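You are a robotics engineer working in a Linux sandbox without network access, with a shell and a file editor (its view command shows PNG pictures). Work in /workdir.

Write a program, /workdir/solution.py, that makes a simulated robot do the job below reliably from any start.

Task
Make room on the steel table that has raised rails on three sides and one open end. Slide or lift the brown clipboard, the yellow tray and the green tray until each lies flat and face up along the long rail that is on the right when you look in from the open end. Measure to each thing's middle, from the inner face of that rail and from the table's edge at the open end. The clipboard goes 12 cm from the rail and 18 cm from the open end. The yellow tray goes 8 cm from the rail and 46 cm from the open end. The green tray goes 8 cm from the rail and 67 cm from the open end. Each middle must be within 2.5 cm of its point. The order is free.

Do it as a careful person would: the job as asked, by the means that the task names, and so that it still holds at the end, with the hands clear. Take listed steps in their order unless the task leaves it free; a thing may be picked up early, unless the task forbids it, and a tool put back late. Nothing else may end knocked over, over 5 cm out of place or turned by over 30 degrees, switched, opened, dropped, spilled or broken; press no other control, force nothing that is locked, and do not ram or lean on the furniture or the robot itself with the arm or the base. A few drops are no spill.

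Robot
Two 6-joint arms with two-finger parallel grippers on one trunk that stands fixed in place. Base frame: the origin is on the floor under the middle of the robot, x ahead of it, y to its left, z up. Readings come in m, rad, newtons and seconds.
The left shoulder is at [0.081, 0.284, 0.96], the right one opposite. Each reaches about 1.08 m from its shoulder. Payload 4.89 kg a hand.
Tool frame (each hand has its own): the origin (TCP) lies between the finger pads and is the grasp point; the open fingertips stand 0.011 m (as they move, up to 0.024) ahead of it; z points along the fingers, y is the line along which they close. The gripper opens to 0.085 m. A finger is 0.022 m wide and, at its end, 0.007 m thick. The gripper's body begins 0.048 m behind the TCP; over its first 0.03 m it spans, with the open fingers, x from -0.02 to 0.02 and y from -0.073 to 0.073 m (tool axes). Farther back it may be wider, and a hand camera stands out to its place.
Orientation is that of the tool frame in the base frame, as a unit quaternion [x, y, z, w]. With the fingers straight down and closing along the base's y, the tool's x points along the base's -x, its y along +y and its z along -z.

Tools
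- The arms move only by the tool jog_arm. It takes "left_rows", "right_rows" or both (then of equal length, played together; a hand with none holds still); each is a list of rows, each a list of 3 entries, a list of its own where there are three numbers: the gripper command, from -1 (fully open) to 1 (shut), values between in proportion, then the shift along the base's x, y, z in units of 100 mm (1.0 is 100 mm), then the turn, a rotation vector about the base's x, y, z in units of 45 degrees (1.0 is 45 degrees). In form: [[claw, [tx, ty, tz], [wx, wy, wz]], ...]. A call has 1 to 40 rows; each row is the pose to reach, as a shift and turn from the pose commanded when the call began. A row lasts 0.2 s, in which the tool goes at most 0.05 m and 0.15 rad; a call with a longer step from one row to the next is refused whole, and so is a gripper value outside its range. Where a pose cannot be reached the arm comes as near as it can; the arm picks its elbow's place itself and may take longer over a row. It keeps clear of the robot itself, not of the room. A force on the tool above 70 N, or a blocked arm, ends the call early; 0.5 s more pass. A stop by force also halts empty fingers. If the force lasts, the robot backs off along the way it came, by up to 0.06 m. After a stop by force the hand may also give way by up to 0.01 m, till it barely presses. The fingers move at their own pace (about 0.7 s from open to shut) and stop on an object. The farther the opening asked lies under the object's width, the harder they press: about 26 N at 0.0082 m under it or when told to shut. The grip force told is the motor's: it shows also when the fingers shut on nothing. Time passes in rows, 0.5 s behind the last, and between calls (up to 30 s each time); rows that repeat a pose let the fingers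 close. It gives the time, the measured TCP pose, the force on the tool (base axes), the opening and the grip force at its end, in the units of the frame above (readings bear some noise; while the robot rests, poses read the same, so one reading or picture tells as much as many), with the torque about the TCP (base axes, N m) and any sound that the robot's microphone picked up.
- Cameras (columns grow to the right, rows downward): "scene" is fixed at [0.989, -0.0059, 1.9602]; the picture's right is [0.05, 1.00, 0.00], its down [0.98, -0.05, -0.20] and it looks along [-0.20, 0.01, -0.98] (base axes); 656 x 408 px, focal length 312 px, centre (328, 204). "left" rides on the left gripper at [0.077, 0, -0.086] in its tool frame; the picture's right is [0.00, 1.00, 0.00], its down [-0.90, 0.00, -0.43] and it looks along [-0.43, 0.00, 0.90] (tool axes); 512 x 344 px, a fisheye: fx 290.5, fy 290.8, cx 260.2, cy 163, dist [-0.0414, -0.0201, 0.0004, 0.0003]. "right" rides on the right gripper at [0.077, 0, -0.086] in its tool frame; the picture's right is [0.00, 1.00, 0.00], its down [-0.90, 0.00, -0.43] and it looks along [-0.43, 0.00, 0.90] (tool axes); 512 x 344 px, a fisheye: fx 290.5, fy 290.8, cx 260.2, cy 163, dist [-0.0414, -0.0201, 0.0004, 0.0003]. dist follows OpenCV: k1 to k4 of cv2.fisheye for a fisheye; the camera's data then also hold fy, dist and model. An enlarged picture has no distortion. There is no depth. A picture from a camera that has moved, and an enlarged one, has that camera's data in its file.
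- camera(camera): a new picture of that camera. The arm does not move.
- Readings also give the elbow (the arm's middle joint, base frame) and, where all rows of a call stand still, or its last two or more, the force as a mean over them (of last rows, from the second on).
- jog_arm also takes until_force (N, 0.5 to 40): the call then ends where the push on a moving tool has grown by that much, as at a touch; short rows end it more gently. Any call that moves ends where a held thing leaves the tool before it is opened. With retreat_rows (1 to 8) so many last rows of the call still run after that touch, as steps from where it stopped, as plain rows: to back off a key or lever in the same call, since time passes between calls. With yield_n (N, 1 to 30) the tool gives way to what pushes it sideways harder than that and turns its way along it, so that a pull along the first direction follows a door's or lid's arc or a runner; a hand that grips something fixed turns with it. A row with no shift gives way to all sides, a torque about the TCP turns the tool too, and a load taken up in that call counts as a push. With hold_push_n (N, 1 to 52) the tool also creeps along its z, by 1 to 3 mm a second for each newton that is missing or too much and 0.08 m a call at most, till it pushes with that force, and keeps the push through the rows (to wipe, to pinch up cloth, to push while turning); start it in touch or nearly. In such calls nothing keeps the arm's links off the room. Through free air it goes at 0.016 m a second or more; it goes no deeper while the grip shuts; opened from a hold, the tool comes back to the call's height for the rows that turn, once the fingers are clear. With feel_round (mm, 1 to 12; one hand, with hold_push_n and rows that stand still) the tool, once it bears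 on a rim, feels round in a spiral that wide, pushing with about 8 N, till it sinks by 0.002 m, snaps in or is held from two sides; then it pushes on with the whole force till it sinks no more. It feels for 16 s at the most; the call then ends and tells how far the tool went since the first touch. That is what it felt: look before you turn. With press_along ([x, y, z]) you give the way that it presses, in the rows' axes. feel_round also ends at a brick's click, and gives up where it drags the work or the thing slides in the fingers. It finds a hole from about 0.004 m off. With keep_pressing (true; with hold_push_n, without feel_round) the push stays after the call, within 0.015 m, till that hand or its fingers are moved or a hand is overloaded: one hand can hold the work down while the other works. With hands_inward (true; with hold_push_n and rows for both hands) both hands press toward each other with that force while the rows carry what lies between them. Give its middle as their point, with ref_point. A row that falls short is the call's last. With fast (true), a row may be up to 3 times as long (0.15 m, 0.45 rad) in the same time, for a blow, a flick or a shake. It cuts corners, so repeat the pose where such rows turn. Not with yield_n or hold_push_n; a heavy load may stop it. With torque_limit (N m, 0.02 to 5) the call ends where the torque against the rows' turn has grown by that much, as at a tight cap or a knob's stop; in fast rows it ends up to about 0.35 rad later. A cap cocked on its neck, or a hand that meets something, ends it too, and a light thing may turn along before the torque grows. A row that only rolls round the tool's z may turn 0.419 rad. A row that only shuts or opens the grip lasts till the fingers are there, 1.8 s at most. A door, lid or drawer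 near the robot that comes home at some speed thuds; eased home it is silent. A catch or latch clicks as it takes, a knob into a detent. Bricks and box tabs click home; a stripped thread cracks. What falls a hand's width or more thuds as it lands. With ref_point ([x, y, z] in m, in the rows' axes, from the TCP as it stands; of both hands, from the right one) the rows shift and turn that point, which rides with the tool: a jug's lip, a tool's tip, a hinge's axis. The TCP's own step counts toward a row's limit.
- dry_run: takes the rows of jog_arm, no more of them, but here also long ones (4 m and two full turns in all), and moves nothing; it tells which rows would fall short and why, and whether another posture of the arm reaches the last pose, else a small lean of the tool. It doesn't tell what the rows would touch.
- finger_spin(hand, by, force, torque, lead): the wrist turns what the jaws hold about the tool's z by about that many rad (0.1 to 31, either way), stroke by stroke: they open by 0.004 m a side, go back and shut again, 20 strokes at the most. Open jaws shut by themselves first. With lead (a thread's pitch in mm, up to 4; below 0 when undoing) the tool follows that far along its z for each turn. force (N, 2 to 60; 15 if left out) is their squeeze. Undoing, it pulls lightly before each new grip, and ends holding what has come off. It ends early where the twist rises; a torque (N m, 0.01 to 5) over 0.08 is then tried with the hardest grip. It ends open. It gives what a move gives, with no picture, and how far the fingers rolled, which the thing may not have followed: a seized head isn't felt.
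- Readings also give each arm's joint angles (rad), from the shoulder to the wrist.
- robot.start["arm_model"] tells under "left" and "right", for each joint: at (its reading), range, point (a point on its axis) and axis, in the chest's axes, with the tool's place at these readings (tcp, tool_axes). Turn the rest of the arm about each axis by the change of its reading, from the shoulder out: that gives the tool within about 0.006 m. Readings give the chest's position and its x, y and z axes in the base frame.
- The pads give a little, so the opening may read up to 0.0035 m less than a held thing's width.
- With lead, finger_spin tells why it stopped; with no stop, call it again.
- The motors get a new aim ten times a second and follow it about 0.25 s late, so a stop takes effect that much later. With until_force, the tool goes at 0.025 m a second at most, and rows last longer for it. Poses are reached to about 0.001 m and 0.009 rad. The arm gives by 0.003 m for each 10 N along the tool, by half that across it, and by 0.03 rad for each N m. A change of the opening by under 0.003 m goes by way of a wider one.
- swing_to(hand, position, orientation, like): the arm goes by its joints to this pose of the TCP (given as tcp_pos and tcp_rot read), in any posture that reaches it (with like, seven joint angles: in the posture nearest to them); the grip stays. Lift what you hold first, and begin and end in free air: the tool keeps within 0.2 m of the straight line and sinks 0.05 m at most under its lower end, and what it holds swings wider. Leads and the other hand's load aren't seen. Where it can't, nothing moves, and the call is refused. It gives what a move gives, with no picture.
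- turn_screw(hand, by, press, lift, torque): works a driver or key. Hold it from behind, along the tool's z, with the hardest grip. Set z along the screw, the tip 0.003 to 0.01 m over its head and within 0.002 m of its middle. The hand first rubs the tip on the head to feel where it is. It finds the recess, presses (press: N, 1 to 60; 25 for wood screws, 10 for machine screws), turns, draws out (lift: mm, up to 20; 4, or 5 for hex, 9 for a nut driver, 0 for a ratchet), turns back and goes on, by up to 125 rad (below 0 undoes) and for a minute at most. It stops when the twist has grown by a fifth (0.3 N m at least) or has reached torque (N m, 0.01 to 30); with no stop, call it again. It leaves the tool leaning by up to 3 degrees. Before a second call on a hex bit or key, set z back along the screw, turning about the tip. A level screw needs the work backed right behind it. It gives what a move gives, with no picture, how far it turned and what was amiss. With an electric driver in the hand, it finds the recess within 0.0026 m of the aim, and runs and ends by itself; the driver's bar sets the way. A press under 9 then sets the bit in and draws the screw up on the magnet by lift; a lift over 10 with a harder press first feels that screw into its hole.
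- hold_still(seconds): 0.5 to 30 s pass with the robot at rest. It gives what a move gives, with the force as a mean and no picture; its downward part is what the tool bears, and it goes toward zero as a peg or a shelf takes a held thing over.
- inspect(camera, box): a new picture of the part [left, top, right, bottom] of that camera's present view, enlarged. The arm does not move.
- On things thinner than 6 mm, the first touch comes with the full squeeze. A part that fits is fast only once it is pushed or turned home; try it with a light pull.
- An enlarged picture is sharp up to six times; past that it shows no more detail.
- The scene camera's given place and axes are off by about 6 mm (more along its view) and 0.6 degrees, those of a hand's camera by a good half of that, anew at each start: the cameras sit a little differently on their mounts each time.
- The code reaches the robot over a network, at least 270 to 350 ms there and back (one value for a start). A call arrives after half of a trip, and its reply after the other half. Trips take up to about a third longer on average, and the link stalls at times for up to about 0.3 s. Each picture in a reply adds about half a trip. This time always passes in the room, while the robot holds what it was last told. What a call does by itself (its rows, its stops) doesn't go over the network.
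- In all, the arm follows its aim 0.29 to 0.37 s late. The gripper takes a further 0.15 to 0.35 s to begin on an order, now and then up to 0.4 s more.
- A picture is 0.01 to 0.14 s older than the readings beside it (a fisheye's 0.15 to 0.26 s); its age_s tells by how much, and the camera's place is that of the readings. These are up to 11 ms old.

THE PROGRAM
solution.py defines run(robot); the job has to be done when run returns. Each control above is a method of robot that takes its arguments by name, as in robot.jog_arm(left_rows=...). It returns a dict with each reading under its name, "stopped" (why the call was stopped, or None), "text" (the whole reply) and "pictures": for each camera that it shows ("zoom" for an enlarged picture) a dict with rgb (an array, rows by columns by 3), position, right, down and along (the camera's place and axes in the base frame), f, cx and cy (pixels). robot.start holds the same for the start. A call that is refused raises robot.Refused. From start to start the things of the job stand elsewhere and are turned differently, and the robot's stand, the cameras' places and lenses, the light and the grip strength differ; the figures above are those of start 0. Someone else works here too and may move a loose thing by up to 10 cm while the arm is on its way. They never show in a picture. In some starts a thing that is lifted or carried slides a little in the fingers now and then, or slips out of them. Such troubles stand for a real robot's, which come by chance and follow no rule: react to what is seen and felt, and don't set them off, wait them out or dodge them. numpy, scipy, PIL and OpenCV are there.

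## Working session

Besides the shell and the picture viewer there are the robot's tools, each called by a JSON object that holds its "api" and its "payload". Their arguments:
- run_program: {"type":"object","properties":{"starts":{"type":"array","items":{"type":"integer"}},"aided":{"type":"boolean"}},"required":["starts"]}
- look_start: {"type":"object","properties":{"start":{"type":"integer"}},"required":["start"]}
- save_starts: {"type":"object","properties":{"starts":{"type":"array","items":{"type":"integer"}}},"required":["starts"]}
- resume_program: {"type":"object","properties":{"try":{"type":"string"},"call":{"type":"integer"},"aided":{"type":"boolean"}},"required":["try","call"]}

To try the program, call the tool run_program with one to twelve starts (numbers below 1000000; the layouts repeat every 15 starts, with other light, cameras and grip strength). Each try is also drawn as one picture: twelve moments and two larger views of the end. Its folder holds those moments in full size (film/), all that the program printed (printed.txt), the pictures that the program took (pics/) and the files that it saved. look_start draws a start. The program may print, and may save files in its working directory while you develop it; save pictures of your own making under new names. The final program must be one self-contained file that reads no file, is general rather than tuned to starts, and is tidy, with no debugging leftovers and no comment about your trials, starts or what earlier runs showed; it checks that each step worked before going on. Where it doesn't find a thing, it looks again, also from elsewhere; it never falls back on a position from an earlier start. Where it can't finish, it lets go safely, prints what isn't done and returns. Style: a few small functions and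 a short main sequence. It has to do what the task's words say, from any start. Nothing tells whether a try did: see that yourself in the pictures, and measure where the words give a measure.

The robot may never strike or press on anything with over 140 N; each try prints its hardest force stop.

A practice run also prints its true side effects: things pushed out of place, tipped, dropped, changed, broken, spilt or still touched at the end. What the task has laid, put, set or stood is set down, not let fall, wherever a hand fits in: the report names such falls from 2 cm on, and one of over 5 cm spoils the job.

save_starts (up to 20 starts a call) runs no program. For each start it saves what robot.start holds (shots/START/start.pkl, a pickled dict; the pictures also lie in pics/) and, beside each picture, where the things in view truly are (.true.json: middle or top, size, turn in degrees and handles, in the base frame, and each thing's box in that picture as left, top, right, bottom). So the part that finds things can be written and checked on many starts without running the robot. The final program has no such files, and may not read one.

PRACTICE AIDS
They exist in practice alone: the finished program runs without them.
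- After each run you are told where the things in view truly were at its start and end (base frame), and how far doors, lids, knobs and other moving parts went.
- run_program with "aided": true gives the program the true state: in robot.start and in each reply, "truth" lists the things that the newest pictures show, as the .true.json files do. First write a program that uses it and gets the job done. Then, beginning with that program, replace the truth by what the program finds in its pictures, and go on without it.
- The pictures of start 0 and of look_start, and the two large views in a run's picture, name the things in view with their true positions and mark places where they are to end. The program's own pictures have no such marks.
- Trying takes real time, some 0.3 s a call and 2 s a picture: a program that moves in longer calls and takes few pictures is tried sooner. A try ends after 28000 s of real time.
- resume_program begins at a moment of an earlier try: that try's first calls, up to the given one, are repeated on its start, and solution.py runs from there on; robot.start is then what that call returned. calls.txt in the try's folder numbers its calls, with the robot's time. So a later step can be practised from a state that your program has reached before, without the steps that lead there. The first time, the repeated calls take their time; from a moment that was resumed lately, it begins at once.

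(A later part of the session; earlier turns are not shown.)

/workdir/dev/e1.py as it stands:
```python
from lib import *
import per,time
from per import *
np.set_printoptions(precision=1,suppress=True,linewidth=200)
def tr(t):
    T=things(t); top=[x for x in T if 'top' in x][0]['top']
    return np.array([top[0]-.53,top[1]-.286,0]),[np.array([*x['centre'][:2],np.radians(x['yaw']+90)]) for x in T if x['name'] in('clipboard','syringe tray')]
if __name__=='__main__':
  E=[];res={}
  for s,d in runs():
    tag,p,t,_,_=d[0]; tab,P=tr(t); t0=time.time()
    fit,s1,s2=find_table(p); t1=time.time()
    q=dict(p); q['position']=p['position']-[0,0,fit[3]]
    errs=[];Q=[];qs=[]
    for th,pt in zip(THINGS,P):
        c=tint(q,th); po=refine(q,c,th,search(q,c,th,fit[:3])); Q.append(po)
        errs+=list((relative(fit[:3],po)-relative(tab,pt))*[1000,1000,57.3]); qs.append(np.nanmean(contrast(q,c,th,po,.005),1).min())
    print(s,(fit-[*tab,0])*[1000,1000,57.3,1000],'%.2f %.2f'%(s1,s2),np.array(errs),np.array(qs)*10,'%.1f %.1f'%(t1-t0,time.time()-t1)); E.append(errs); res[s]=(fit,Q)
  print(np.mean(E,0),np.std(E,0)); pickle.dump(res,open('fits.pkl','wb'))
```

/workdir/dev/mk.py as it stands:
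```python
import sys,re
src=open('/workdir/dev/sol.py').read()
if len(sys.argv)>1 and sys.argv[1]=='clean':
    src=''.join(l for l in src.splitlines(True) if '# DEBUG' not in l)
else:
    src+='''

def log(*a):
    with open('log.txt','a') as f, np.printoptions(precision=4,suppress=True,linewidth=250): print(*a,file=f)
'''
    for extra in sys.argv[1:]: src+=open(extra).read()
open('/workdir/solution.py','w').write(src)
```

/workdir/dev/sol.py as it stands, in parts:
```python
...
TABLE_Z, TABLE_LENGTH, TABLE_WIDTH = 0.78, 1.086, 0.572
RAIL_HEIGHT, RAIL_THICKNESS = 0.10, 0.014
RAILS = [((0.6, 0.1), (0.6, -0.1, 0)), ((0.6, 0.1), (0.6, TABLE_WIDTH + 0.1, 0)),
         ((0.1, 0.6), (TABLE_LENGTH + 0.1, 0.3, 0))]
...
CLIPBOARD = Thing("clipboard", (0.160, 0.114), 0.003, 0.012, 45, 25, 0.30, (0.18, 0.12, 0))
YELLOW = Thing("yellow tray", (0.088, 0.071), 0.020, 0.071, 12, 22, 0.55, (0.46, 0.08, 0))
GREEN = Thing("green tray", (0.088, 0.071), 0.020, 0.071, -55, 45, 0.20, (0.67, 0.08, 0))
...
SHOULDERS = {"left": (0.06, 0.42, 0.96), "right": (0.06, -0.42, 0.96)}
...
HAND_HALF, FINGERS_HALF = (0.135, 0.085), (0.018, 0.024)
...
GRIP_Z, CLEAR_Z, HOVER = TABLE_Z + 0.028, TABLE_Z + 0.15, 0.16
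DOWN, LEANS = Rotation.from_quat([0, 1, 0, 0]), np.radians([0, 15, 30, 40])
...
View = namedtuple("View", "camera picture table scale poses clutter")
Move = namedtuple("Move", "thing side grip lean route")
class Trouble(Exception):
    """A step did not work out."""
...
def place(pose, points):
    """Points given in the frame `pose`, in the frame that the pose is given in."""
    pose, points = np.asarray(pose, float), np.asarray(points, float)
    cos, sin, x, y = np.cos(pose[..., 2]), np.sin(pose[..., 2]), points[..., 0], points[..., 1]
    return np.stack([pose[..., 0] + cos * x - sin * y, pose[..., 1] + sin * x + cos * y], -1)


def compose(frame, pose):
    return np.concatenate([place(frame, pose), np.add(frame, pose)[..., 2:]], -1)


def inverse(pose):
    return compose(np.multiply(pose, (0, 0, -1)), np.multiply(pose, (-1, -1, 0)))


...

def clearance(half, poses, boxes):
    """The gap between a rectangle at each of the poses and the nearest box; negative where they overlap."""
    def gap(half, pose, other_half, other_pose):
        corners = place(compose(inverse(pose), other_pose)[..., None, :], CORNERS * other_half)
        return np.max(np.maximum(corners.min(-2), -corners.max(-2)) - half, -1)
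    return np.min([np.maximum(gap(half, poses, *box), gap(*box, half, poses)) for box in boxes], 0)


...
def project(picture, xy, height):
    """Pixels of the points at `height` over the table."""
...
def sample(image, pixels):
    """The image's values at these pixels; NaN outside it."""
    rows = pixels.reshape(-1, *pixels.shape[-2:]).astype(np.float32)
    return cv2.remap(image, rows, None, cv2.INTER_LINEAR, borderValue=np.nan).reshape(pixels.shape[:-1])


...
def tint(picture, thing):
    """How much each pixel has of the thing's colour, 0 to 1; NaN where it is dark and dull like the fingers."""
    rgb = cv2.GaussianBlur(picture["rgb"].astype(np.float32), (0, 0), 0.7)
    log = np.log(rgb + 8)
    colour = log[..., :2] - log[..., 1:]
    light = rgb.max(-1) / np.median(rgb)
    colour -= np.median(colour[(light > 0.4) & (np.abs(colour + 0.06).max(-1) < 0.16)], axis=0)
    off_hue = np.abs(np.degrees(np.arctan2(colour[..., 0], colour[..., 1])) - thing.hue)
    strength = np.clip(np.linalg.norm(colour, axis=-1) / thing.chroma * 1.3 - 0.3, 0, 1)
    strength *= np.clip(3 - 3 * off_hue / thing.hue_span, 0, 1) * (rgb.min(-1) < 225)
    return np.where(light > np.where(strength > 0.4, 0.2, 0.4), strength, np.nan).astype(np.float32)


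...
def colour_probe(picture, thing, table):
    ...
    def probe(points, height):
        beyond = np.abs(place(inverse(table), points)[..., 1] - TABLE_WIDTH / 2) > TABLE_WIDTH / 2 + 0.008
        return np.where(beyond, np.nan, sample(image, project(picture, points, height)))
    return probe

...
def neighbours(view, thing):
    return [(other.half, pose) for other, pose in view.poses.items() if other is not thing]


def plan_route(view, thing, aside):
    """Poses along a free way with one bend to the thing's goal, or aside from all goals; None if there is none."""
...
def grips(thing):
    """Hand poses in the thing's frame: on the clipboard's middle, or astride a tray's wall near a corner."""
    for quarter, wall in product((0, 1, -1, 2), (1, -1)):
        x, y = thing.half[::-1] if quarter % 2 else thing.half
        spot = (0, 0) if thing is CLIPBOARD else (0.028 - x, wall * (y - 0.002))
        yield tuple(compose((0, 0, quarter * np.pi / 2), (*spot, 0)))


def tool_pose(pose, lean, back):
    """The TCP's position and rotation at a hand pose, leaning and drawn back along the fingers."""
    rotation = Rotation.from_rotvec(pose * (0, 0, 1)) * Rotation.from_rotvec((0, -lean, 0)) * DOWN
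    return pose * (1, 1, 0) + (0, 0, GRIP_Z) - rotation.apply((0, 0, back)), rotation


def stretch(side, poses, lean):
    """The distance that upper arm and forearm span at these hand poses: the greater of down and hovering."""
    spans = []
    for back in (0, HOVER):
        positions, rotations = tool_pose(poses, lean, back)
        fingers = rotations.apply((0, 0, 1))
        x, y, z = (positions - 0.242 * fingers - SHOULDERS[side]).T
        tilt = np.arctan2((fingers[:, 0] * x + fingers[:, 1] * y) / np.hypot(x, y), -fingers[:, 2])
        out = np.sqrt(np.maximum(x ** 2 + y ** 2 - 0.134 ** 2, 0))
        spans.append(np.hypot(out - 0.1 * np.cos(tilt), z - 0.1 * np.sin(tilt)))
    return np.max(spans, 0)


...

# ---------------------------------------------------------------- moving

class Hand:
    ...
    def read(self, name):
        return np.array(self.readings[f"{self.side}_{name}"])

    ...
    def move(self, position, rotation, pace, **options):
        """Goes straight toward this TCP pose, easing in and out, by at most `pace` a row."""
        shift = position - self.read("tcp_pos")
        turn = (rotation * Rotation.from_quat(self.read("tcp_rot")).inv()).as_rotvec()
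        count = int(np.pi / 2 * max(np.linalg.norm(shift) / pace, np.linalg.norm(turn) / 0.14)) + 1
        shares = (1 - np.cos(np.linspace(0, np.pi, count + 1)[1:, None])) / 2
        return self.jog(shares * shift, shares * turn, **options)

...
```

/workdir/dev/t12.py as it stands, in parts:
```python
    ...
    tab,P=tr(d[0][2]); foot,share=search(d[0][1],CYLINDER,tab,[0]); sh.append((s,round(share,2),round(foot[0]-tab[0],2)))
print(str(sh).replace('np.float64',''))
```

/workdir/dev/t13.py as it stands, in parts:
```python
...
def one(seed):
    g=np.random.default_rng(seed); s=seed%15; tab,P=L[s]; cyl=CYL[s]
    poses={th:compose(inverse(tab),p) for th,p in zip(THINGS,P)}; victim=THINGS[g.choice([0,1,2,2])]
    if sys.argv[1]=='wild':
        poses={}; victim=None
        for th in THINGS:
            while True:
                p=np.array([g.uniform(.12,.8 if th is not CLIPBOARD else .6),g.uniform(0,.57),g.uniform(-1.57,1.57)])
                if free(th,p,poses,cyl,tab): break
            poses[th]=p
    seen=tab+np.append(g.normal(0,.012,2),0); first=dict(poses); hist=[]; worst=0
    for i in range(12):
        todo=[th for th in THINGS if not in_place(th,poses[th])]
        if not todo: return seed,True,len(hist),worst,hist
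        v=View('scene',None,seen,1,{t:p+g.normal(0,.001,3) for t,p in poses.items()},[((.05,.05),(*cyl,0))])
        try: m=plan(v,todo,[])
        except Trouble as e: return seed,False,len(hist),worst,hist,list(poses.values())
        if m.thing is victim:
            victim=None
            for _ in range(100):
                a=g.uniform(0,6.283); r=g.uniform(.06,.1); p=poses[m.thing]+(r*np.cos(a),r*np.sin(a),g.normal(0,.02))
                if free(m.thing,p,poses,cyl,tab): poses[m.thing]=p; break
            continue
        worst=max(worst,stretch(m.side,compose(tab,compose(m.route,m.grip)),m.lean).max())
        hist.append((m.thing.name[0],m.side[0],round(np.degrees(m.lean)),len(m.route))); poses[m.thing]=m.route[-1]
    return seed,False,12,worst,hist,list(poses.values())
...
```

View /workdir/pics/z.png

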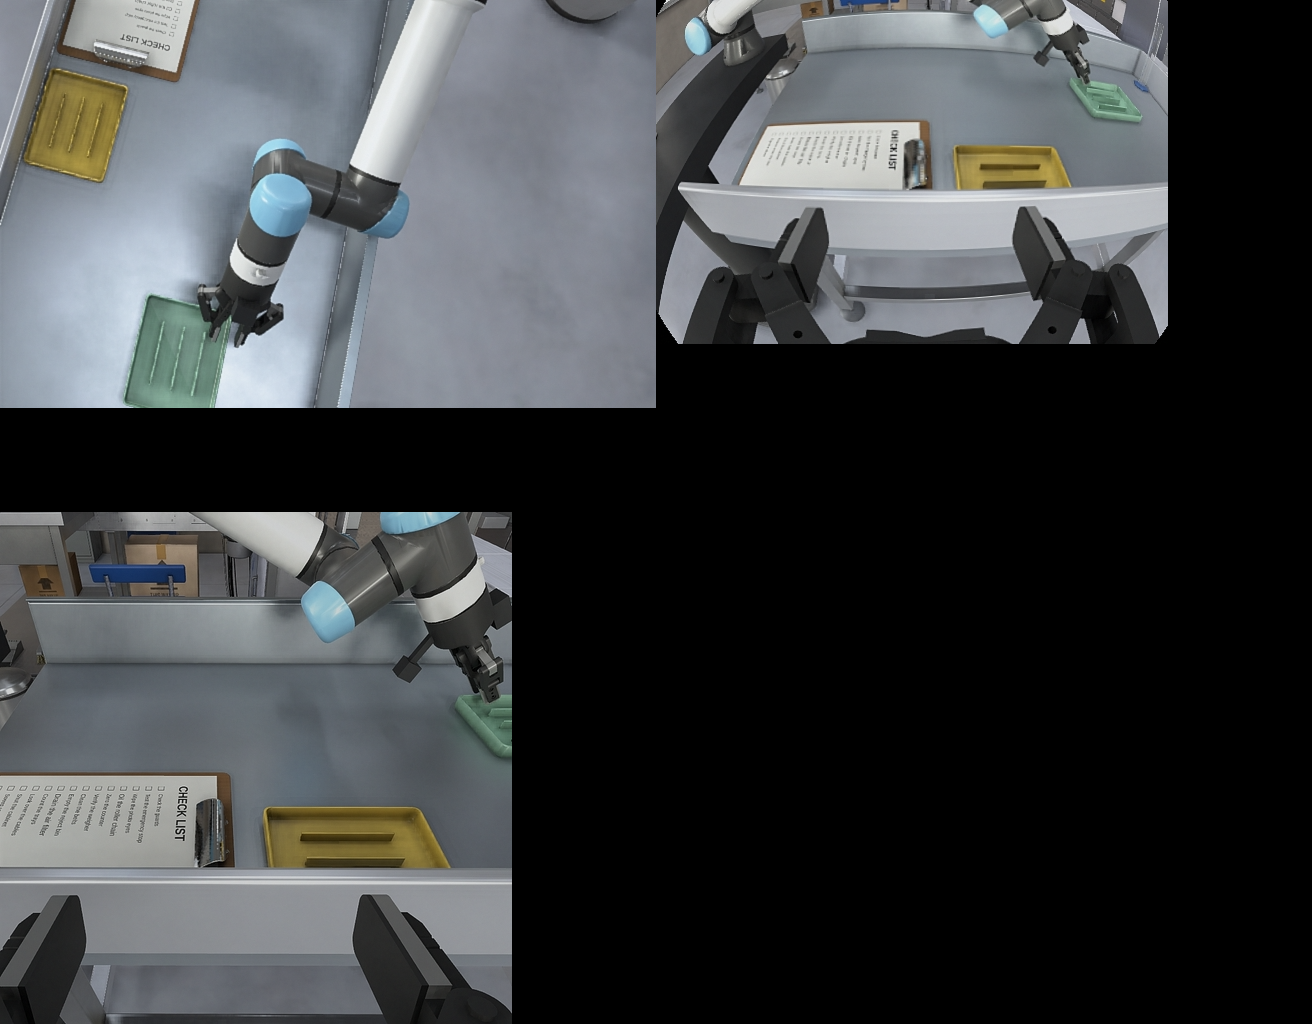

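```bash
cd /workdir/dev; python3 - <<'E'
s=open('sol.py').read()
a=s.index('def stretch('); b=s.index('# ---------------------------------------------------------------- moving')
new='''def wrist(side, poses, lean, back):
    """Where the forearm ends at these hand poses: the place, its height and its distance from the shoulder."""
    shoulder, (positions, rotations) = np.array(SHOULDERS[side]), tool_pose(poses, lean, back)
    fingers = rotations.apply((0, 0, 1))
    x, y, z = (positions - 0.242 * fingers - shoulder).T
    out = np.sqrt(np.maximum(x ** 2 + y ** 2 - 0.134 ** 2, 0))
    heading = np.arctan2(y, x) + np.sign(shoulder[1]) * np.arctan2(0.134, out)
    ahead = np.stack([np.cos(heading), np.sin(heading)], -1)
    tilt = np.arctan2((fingers[:, :2] * ahead).sum(1), -fingers[:, 2])
    out, z = out - 0.1 * np.cos(tilt), z - 0.1 * np.sin(tilt)
    return shoulder[:2] + out[:, None] * ahead, shoulder[2] + z, np.hypot(out, z)


def moves_along(view, thing, route):
    """Each way to hold the thing, with as much of the route as hand and arm can follow, and a merit."""
    for grip, lean, side in product(grips(thing), LEANS, SHOULDERS):
        hand = compose(route, grip)
        body = compose(hand, (-0.13 * np.sin(lean), 0, 0))
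        (spots, heights, spans), hovering = (wrist(side, compose(view.table, hand), lean, back) for back in (0, HOVER))
        spans = np.maximum(spans, hovering[2])
        off_rails = np.maximum(heights - TABLE_Z - RAIL_HEIGHT, inside_rails(view.table, spots))
        count = np.cumprod((clearance(HAND_HALF, body, RAILS + view.clutter) > 0) & (off_rails > 0.075)
                           & (clearance(FINGERS_HALF, hand, neighbours(view, thing)) > 0)
                           & (spans > 0.3) & (spans < 0.84) & (np.abs(hand[:, 2]) < 1.8)).sum()
        if count and np.abs(route[count - 1] - route[0]).max() > 0.008:
            merit = count - 10 * lean ** 2 - 200 * max(spans[:count].max() - 0.77, 0)
            yield Move(thing, side, grip, lean, route[:count]), merit


def plan(view, todo, failed):
    """The best move toward a goal or, where all are blocked, out of the way; grips that keep failing count less."""
    for aside in (False, True):
        routes = {thing: plan_route(view, thing, aside) for thing in todo}
        moves = [(move, merit - 6 * (failed.count(move[:4]) // 2)) for thing, route in routes.items()
                 if route is not None for move, merit in moves_along(view, thing, route)]
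        if moves:
            return max(moves, key=lambda pair: pair[1])[0]
    raise Trouble("no thing has a free way within reach")


'''
s=s[:a]+new+s[b:]
def rep(a,b):
    global s
    assert s.count(a)==1,a
    s=s.replace(a,b)
rep('''def clearance(half''','''def inside_rails(table, points):
    """How far the points lie from the nearer long rail; negative beyond it."""
    return TABLE_WIDTH / 2 - np.abs(place(inverse(table), points)[..., 1] - TABLE_WIDTH / 2)


def clearance(half''')
rep('''        beyond = np.abs(place(inverse(table), points)[..., 1] - TABLE_WIDTH / 2) > TABLE_WIDTH / 2 + 0.008
        return np.where(beyond, np.nan, sample(image, project(picture, points, height)))
''','''        return np.where(inside_rails(table, points) > -0.008, sample(image, project(picture, points, height)), np.nan)
''')
rep("light = rgb.max(-1) / np.median(rgb)","light = rgb.max(-1) / (np.median(rgb) + 1)")
open('sol.py','w').write(s)
t=open('t13.py').read()
t=t.replace("stretch(m.side,compose(tab,compose(m.route,m.grip)),m.lean).max()","max(wrist(m.side,compose(tab,compose(m.route,m.grip)),m.lean,b)[2].max() for b in (0,HOVER))")
open('t13.py','w').write(t)
E
cat > t18.py <<'E'
import sol,numpy as np
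from sol import *
sol.log=lambda *a:None
np.set_printoptions(precision=3,suppress=True,linewidth=200)
print(wrist('left',np.array([[1.0375,.229,0.]]),np.radians(40),0))
# map: which grip is chosen for a far green tray
for tab,ys in (((.3,-.131,0),(.107,.157,.207,.257,.307)),((.25,-.231,0),(-.06,-.01,.04,.09,.14)),((.3,-.181,0),(.02,.07,.113,.16,.21))):
    tab=np.array(tab); print('table',tab)
    for y in ys:
        row=[]
        for x in (1.06,1.09,1.11,1.13,1.15):
            v=View('scene',None,tab,1,{CLIPBOARD:np.array([.18,.123,0]),YELLOW:np.array([.46,.083,0]),GREEN:np.array([x,y,0])-tab},[((.05,.05),(1.0,.45,0))])
            try:
                m=plan(v,[GREEN],[]); sp=max(wrist(m.side,compose(tab,compose(m.route,m.grip)),m.lean,b)[2].max() for b in (0,HOVER))
                row.append(f"{m.side[0]}{np.degrees(m.lean):.0f}{'LR'[int(m.grip[1]<0)]}q{np.degrees(m.grip[2]):.0f} n{len(m.route)} {sp:.3f}")
            except Trouble: row.append('none')
        print(y,row)
E
time python3 t18.py
```

```text
(array([[0.815, 0.368]]), array([0.929]), array([0.757]))
table [ 0.3   -0.131  0.   ]
0.107 ['l30Lq0 n38 0.757', 'l40Lq0 n38 0.763', 'l40Lq0 n38 0.783', 'l40Lq0 n38 0.802', 'l40Lq0 n38 0.822']
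0.157 ['l30Lq0 n38 0.744', 'l30Lq0 n38 0.774', 'l40Lq0 n38 0.770', 'l40Lq0 n38 0.790', 'l40Lq0 n38 0.810']
0.207 ['l30Lq0 n38 0.734', 'l30Lq0 n38 0.764', 'l30Lq0 n38 0.784', 'l30Lq0 n38 0.804', 'l30Lq0 n38 0.824']
0.257 ['l15Lq0 n38 0.778', 'l30Lq0 n38 0.757', 'l30Lq0 n38 0.777', 'l30Lq0 n38 0.797', 'l30Lq0 n38 0.817']
0.307 ['l30Rq0 n32 0.779', 'l30Rq0 n32 0.786', 'l30Rq0 n34 0.791', 'l30Rq0 n32 0.811', 'l30Rq0 n28 0.831']
table [ 0.25  -0.231  0.   ]
-0.06 ['l40Lq0 n38 0.798', 'l40Lq0 n38 0.825', 'r30Rq0 n15 0.820', 'r30Rq0 n15 0.839', 'none']
-0.01 ['l40Lq0 n38 0.776', 'l40Lq0 n38 0.804', 'l40Lq0 n38 0.822', 'none', 'none']
0.04 ['l30Lq0 n38 0.779', 'l40Lq0 n38 0.785', 'l40Lq0 n38 0.804', 'l40Lq0 n38 0.823', 'none']
0.09 ['l30Lq0 n38 0.762', 'l30Lq0 n38 0.791', 'l30Lq0 n38 0.811', 'l30Lq0 n38 0.830', 'none']
0.14 ['l30Lq0 n38 0.748', 'l30Lq0 n38 0.778', 'l30Lq0 n38 0.798', 'l30Lq0 n38 0.817', 'l30Lq0 n38 0.837']
table [ 0.3   -0.181  0.   ]
0.02 ['l40Lq0 n38 0.764', 'l40Lq0 n38 0.792', 'l40Lq0 n38 0.811', 'l40Lq0 n38 0.830', 'none']
0.07 ['l30Lq0 n38 0.769', 'l40Lq0 n38 0.775', 'l40Lq0 n38 0.794', 'l40Lq0 n38 0.813', 'l40Lq0 n38 0.832']
0.113 ['l30Lq0 n38 0.757', 'l30Lq0 n38 0.785', 'l30Lq0 n38 0.804', 'l30Lq0 n38 0.824', 'none']
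0.16 ['l30Lq0 n38 0.757', 'l30Lq0 n38 0.773', 'l30Lq0 n38 0.793', 'l30Lq0 n38 0.813', 'l30Lq0 n38 0.833']
0.21 ['l30Lq0 n38 0.757', 'l30Lq0 n38 0.764', 'l30Lq0 n38 0.784', 'l30Lq0 n38 0.804', 'l30Lq0 n38 0.823']
real	0m48.844s
user	0m45.264s
sys	0m3.597s
```

```bash
cd /workdir/dev; cat > x_scr.py <<'E'


real_run = run


def run(robot):
    global CLIPBOARD, YELLOW, GREEN, THINGS, MAX_MOVES
    keep = THINGS
    g = np.random.default_rng(int(robot.start["left_tcp_pos"][0] * 1e4) + int(robot.start["right_tcp_pos"][2] * 1e4))
    goals = []
    for th, hi in zip(THINGS, (0.4, 0.7, 0.7)):
        while True:
            p = np.array([g.uniform(0.2, hi), g.uniform(0.1, 0.47), g.uniform(-1.3, 1.3)])
            if clearance(th.half, p, RAILS + goals) > 0.035:
                break
        goals.append((th.half, p))
    THINGS = CLIPBOARD, YELLOW, GREEN = tuple(th._replace(goal=tuple(p)) for th, (_, p) in zip(keep, goals))
    print("scramble to", [np.round(p, 2).tolist() for _, p in goals])
    MAX_MOVES = 6
    class Tracker:
        def __getattr__(self, name):
            if name in ("jog_arm",):
                def f(**k):
                    self.start = robot.jog_arm(**k); return self.start
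                return f
            return getattr(robot, name)
    r = Tracker()
    real_run(r)
    log("move ======== back")
    THINGS = CLIPBOARD, YELLOW, GREEN = keep
    MAX_MOVES = 12
    real_run(r)
E
python3 mk.py x_scr.py
```

```text
(no output)
```

{"api": "run_program", "payload": {"starts": [0,2,4,7,9,14], "aided": true}}

```text
start 0: the program ran to its end; ended at 549 s after 157 calls; force stops 0; side effects: none; picture: runs/018_start0/film.png
truly, at the start (base frame, m): clipboard middle [0.51, 0.246, 0.789], turned -90.0 degrees; collecting table top [0.83, 0.155, 0.78], turned -90.0 degrees; syringe tray middle [0.771, 0.078, 0.79], turned -90.0 degrees; syringe tray middle [1.066, 0.207, 0.79], turned -90.0 degrees
truly, at the end (base frame, m): clipboard middle [0.483, -0.006, 0.789], turned -90.0 degrees; collecting table top [0.83, 0.155, 0.78], turned -90.0 degrees; syringe tray middle [0.761, -0.044, 0.79], turned -90.0 degrees; syringe tray middle [0.973, -0.049, 0.79], turned -90.0 degrees
scramble to [[0.24, 0.35, -0.32], [0.67, 0.35, -0.64], [0.51, 0.17, 0.2]]
Looking again: the clipboard has been moved.
Not in place: yellow tray, green tray.
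All three lie in place.

start 2: the program ran to its end; ended at 606 s after 180 calls; force stops 0; side effects: none; picture: runs/018_start2/film.png
truly, at the start (base frame, m): clipboard middle [0.382, 0.168, 0.789], turned -90.0 degrees; collecting table top [0.78, 0.105, 0.78], turned -90.0 degrees; syringe tray middle [0.72, 0.089, 0.79], turned -90.0 degrees; syringe tray middle [0.91, 0.306, 0.79], turned -90.0 degrees
truly, at the end (base frame, m): clipboard middle [0.431, -0.06, 0.789], turned -89.0 degrees; collecting table top [0.78, 0.105, 0.78], turned -90.0 degrees; syringe tray middle [0.707, -0.1, 0.79], turned -91.0 degrees; syringe tray middle [0.92, -0.097, 0.79], turned -90.0 degrees
scramble to [[0.3, 0.36, 0.25], [0.56, 0.17, 1.16], [0.62, 0.41, 0.22]]
Looking again: the fingers missed the yellow tray.
Not in place: clipboard, yellow tray, green tray.
All three lie in place.

start 4: the program ran to its end; ended at 512 s after 153 calls; force stops 0; side effects: none; picture: runs/018_start4/film.png
truly, at the start (base frame, m): clipboard middle [0.341, 0.048, 0.789], turned -90.0 degrees; collecting table top [0.73, 0.055, 0.78], turned -90.0 degrees; syringe tray middle [0.689, 0.012, 0.79], turned -90.0 degrees; syringe tray middle [0.777, 0.179, 0.79], turned -90.0 degrees
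truly, at the end (base frame, m): clipboard middle [0.379, -0.105, 0.789], turned -92.0 degrees; collecting table top [0.73, 0.055, 0.78], turned -90.0 degrees; syringe tray middle [0.659, -0.146, 0.79], turned -90.0 degrees; syringe tray middle [0.867, -0.149, 0.79], turned -90.0 degrees
scramble to [[0.22, 0.33, -0.54], [0.6, 0.2, 0.9], [0.67, 0.43, -0.03]]
Not in place: clipboard, yellow tray, green tray.
All three lie in place.

start 7: the program ran to its end; ended at 567 s after 173 calls; force stops 0; side effects: none; picture: runs/018_start7/film.png
truly, at the start (base frame, m): clipboard middle [0.418, 0.167, 0.789], turned -90.0 degrees; collecting table top [0.73, 0.155, 0.78], turned -90.0 degrees; syringe tray middle [0.68, 0.037, 0.79], turned -90.0 degrees; syringe tray middle [0.957, 0.16, 0.79], turned -90.0 degrees
truly, at the end (base frame, m): clipboard middle [0.38, -0.01, 0.789], turned -89.0 degrees; collecting table top [0.73, 0.155, 0.78], turned -90.0 degrees; syringe tray middle [0.661, -0.049, 0.79], turned -90.0 degrees; syringe tray middle [0.874, -0.049, 0.79], turned -90.0 degrees
scramble to [[0.33, 0.35, 0.14], [0.59, 0.14, 0.11], [0.63, 0.41, 0.25]]
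Not in place: clipboard, yellow tray, green tray.
All three lie in place.

start 9: the simulator could not run this start; take another

start 14: the program ran to its end; ended at 646 s after 191 calls; force stops 0; side effects: none; picture: runs/018_start14/film.png
truly, at the start (base frame, m): clipboard middle [0.365, 0.062, 0.789], turned -90.0 degrees; collecting table top [0.73, 0.105, 0.78], turned -90.0 degrees; syringe tray middle [0.704, 0.013, 0.79], turned -90.0 degrees; syringe tray middle [0.813, 0.27, 0.79], turned -90.0 degrees
truly, at the end (base frame, m): clipboard middle [0.381, -0.056, 0.789], turned -90.0 degrees; collecting table top [0.73, 0.105, 0.78], turned -90.0 degrees; syringe tray middle [0.661, -0.099, 0.79], turned -90.0 degrees; syringe tray middle [0.871, -0.099, 0.79], turned -90.0 degrees
scramble to [[0.31, 0.41, -0.01], [0.65, 0.37, -0.71], [0.49, 0.12, -0.01]]
Looking again: the clipboard has been moved.
Not in place: yellow tray, green tray.
All three lie in place.
```

```bash
cd /workdir/dev; ls -d ../runs/018*; ls ../runs/018_start9 2>/dev/null; for s in 0 2 4 7 14; do echo == $s; sed -n '/======== back/,$p' ../runs/018_start$s/log.txt | grep -E "^move|^view|stopped" | grep -v "as much as was asked" | sed 's/  */ /g; s/np.float64//g; s/(\([-0-9.]\{1,6\}\)[0-9]*)/\1/g' | cut -c1-165 | sed 's/view scene \[[^]]*\] [0-9.]*/v/'; done
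```

```text
../runs/018_start0
../runs/018_start14
../runs/018_start2
../runs/018_start4
../runs/018_start7
../runs/018_start9
pics
printed.txt
solution.py
== 0
move ======== back
v [ 0.2351 0.3499 -0.0721] [ 0.715 0.2818 -0.6428] [0.5122 0.1746 0.1958] [0.988 0.4 0. ] 0.3469213843345642
move clipboard left (0.0, 0.0, 0.0) 0.0 38 [ 0.2351 0.3499 -0.0721] [ 0.23 0.325 -0.0721] [0.18 0.123 0. ]
jog left 396.1 [ 0.4765 -0.0101 0.8019] [0.1 0.3 0. ] 0.07 0.2 stopped in row 5 (left hand): the held thing left the tool; the commanded pose is now the measured one
v [ 0.1813 0.1257 -0.0048] [ 0.7155 0.2818 -0.6427] [0.5126 0.1744 0.1963] [0.988 0.4 0. ] 0.34575873613357544
move green tray left (-0.06, 0.0689, 0.0) 0.5235987755982988 38 [0.5126 0.1744 0.1963] [0.53 0.125 0. ] [0.67 0.083 0. ]
v [ 0.1817 0.1245 -0.0051] [ 0.7171 0.281 -0.6427] [ 0.6718 0.0815 -0.0027] [0.988 0.4 0. ] 0.3468572795391083
move yellow tray left (-0.06, 0.0689, 0.0) 0.5235987755982988 38 [ 0.7171 0.281 -0.6427] [0.48 0.275 0. ] [0.46 0.083 0. ]
v [ 0.1824 0.1218 -0.0039] [0.4621 0.0844 0.0005] [ 0.6747 0.079 -0.0014] [0.988 0.396 0. ] 0.3457396924495697
== 2
move ======== back
v [0.3022 0.3667 0.2198] [0.5655 0.1692 1.1637] [0.66 0.4876 0.0008] [0.964 0.476 0. ] 0.3204549551010132
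move clipboard left (0.0, 0.0, 0.0) 0.0 38 [0.3022 0.3667 0.2198] [0.28 0.325 0. ] [0.18 0.123 0. ]
jog left 352.8 [ 0.428 -0.0572 0.8006] [-0.4 -0.5 0.3] 0.07 0.0 stopped in row 5 (left hand): the held thing left the tool; the commanded pose is now the measured on
v [0.1846 0.1315 0.0962] [0.5655 0.1694 1.1629] [0.6603 0.4875 0.0053] [0.964 0.476 0. ] 0.32172125577926636
move clipboard left (0.0, 0.0, 0.0) 0.0 38 [0.1846 0.1315 0.0962] [0.18 0.175 0. ] [0.18 0.123 0. ]
jog left 407.9 [ 0.4276 -0.0562 0.8009] [-0.5 0. 0.5] 0.0702 0.0 stopped in row 5 (left hand): the held thing left the tool; the commanded pose is now the measured o
v [0.1807 0.1211 0.0186] [0.5656 0.1692 1.1625] [ 0.6603 0.4875 -0.0007] [0.964 0.476 0. ] 0.32000890374183655
move yellow tray left (0.086, 0.0430, -1.570) 0.5235987755982988 38 [0.5656 0.1692 1.1625] [0.53 0.15 0. ] [0.46 0.083 0. ]
v [0.1806 0.1217 0.0182] [ 0.4569 0.0817 -0.0165] [ 0.66 0.4875 -0.0014] [0.964 0.476 0. ] 0.31904786825180054
move green tray left (-0.06, -0.068, 0.0) 0.5235987755982988 31 [ 0.66 0.4875 -0.0014] [0.665 0.2853 0. ] [0.6681 0.1617 0. ]
v [0.1806 0.1217 0.0177] [ 0.4568 0.0812 -0.0111] [ 0.6695 0.1662 -0.03 ] [0.964 0.476 0. ] 0.32021307945251465
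move green tray left (-0.06, 0.0689, 0.0) 0.2617993877991494 38 [ 0.6695 0.1662 -0.03 ] [0.68 0.15 0. ] [0.67 0.083 0. ]
v [0.1808 0.1213 0.0188] [ 0.4572 0.0809 -0.0104] [ 0.67 0.0837 -0.0081] [0.964 0.476 0. ] 0.3197678327560425
== 4
move ======== back
v [ 0.2083 0.3266 -0.1063] [ 0.4912 0.2419 -0.0005] [ 0.5792 0.4091 -0.0016] [1. 0.44 0. ] 0.44108596444129944
move clipboard left (0.0, 0.0, 0.0) 0.0 38 [ 0.2083 0.3266 -0.1063] [0.205 0.3 0. ] [0.18 0.123 0. ]
jog left 369.2 [ 0.3759 -0.1098 0.8 ] [ 1.1 -0.1 -0.5] 0.0707 0.1 stopped in row 4 (left hand): the held thing left the tool; the commanded pose is now the measured 
v [ 0.1799 0.1252 -0.0416] [ 0.4915 0.242 -0.0004] [ 0.5794 0.4091 -0.0014] [1. 0.44 0. ] 0.44244176149368286
move yellow tray left (-0.06, 0.0689, 0.0) 0.0 38 [ 0.4915 0.242 -0.0004] [0.48 0.2 0. ] [0.46 0.083 0. ]
v [ 0.1798 0.1251 -0.0419] [0.4619 0.0837 0.0022] [ 0.5793 0.409 -0.0002] [1. 0.44 0. ] 0.4417574107646942
move green tray left (-0.06, 0.0689, 0.0) 0.2617993877991494 38 [ 0.5793 0.409 -0.0002] [0.68 0.225 0. ] [0.67 0.083 0. ]
v [ 0.181 0.1244 -0.0415] [0.4632 0.0831 0.0019] [ 0.6714 0.0809 -0.0016] [1. 0.44 0. ] 0.43993234634399414
== 7
move ======== back
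v [0.3311 0.3544 0.1506] [0.5949 0.1406 0.1102] [0.6344 0.4162 0.2489] [1.004 0.428 0. ] 0.18037809431552887
move clipboard left (0.0, 0.0, 0.0) 0.0 38 [0.3311 0.3544 0.1506] [0.33 0.35 0. ] [0.18 0.123 0. ]
jog left 375.1 [ 0.3797 -0.0082 0.8029] [-0.7 0.2 -0.5] 0.07 0.0 stopped in row 5 (left hand): the held thing left the tool; the commanded pose is now the measured o
v [0.1844 0.1317 0.1066] [0.5938 0.141 0.1105] [0.6334 0.4164 0.2493] [1.004 0.428 0. ] 0.17911171913146973
move clipboard left (0.0, 0.0, 0.0) 0.0 38 [0.1844 0.1317 0.1066] [0.18 0.175 0. ] [0.18 0.123 0. ]
jog left 428.3 [ 0.3785 -0.0107 0.8009] [-0.6 -0.6 -0.7] 0.0701 0.0 stopped in row 5 (left hand): the held thing left the tool; the commanded pose is now the measure
v [0.1822 0.1219 0.0228] [0.5946 0.1409 0.1103] [0.6342 0.4163 0.2486] [1.004 0.428 0. ] 0.18060202896595
move yellow tray left (-0.06, 0.0689, 0.0) 0.0 38 [0.5946 0.1409 0.1103] [0.555 0.125 0. ] [0.46 0.083 0. ]
v [0.1821 0.1221 0.0222] [ 0.4608 0.0828 -0.0018] [0.6341 0.4162 0.2484] [1.004 0.428 0. ] 0.18195980787277222
move green tray left (-0.06, 0.0689, 0.0) 0.5235987755982988 38 [0.6341 0.4162 0.2484] [0.655 0.325 0.2484] [0.67 0.083 0. ]
v [0.1821 0.1223 0.0218] [ 0.4609 0.083 -0.0025] [0.6728 0.0834 0.0033] [1.004 0.428 0. ] 0.18067555129528046
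== 14
move ======== back
v [ 0.314 0.411 -0.0139] [ 0.6531 0.3755 -0.7119] [0.8785 0.4752 0.0028] [1.036 0.476 0. ] 0.401975154876709
move clipboard left (0.0, 0.0, 0.0) 0.0 38 [ 0.314 0.411 -0.0139] [0.305 0.4 0. ] [0.18 0.123 0. ]
v [0.1792 0.1262 0.0033] [ 0.6521 0.3756 -0.7121] [0.8778 0.475 0.0022] [1.036 0.476 0. ] 0.400783896446228
move yellow tray left (-0.06, -0.068, 0.0) 0.0 33 [ 0.6521 0.3756 -0.7121] [0.63 0.35 0. ] [0.5072 0.1572 0. ]
v [0.1792 0.1262 0.0031] [0.5061 0.1548 0.0054] [0.878 0.4751 0.0019] [1.036 0.476 0. ] 0.40306752920150757
move yellow tray left (-0.06, 0.0689, 0.0) 0.0 38 [0.5061 0.1548 0.0054] [0.505 0.15 0. ] [0.46 0.083 0. ]
v [0.1793 0.1264 0.0035] [0.461 0.0824 0.0157] [0.8784 0.4753 0.0006] [1.032 0.476 0. ] 0.4023398756980896
move green tray left (-0.06, -0.068, 0.0) 0.5235987755982988 32 [0.8784 0.4753 0.0006] [0.78 0.3 0. ] [0.7067 0.1553 0. ]
v [0.1793 0.1264 0.0031] [0.4613 0.0821 0.017 ] [ 0.709 0.1559 -0.004 ] [1.032 0.476 0. ] 0.4041590094566345
move green tray left (-0.06, 0.0689, 0.0) 0.2617993877991494 38 [ 0.709 0.1559 -0.004 ] [0.705 0.15 0. ] [0.67 0.083 0. ]
v [0.1793 0.1263 0.003 ] [0.4609 0.0823 0.0071] [0.6714 0.0825 0.0034] [1.032 0.476 0. ] 0.4043605327606201
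```

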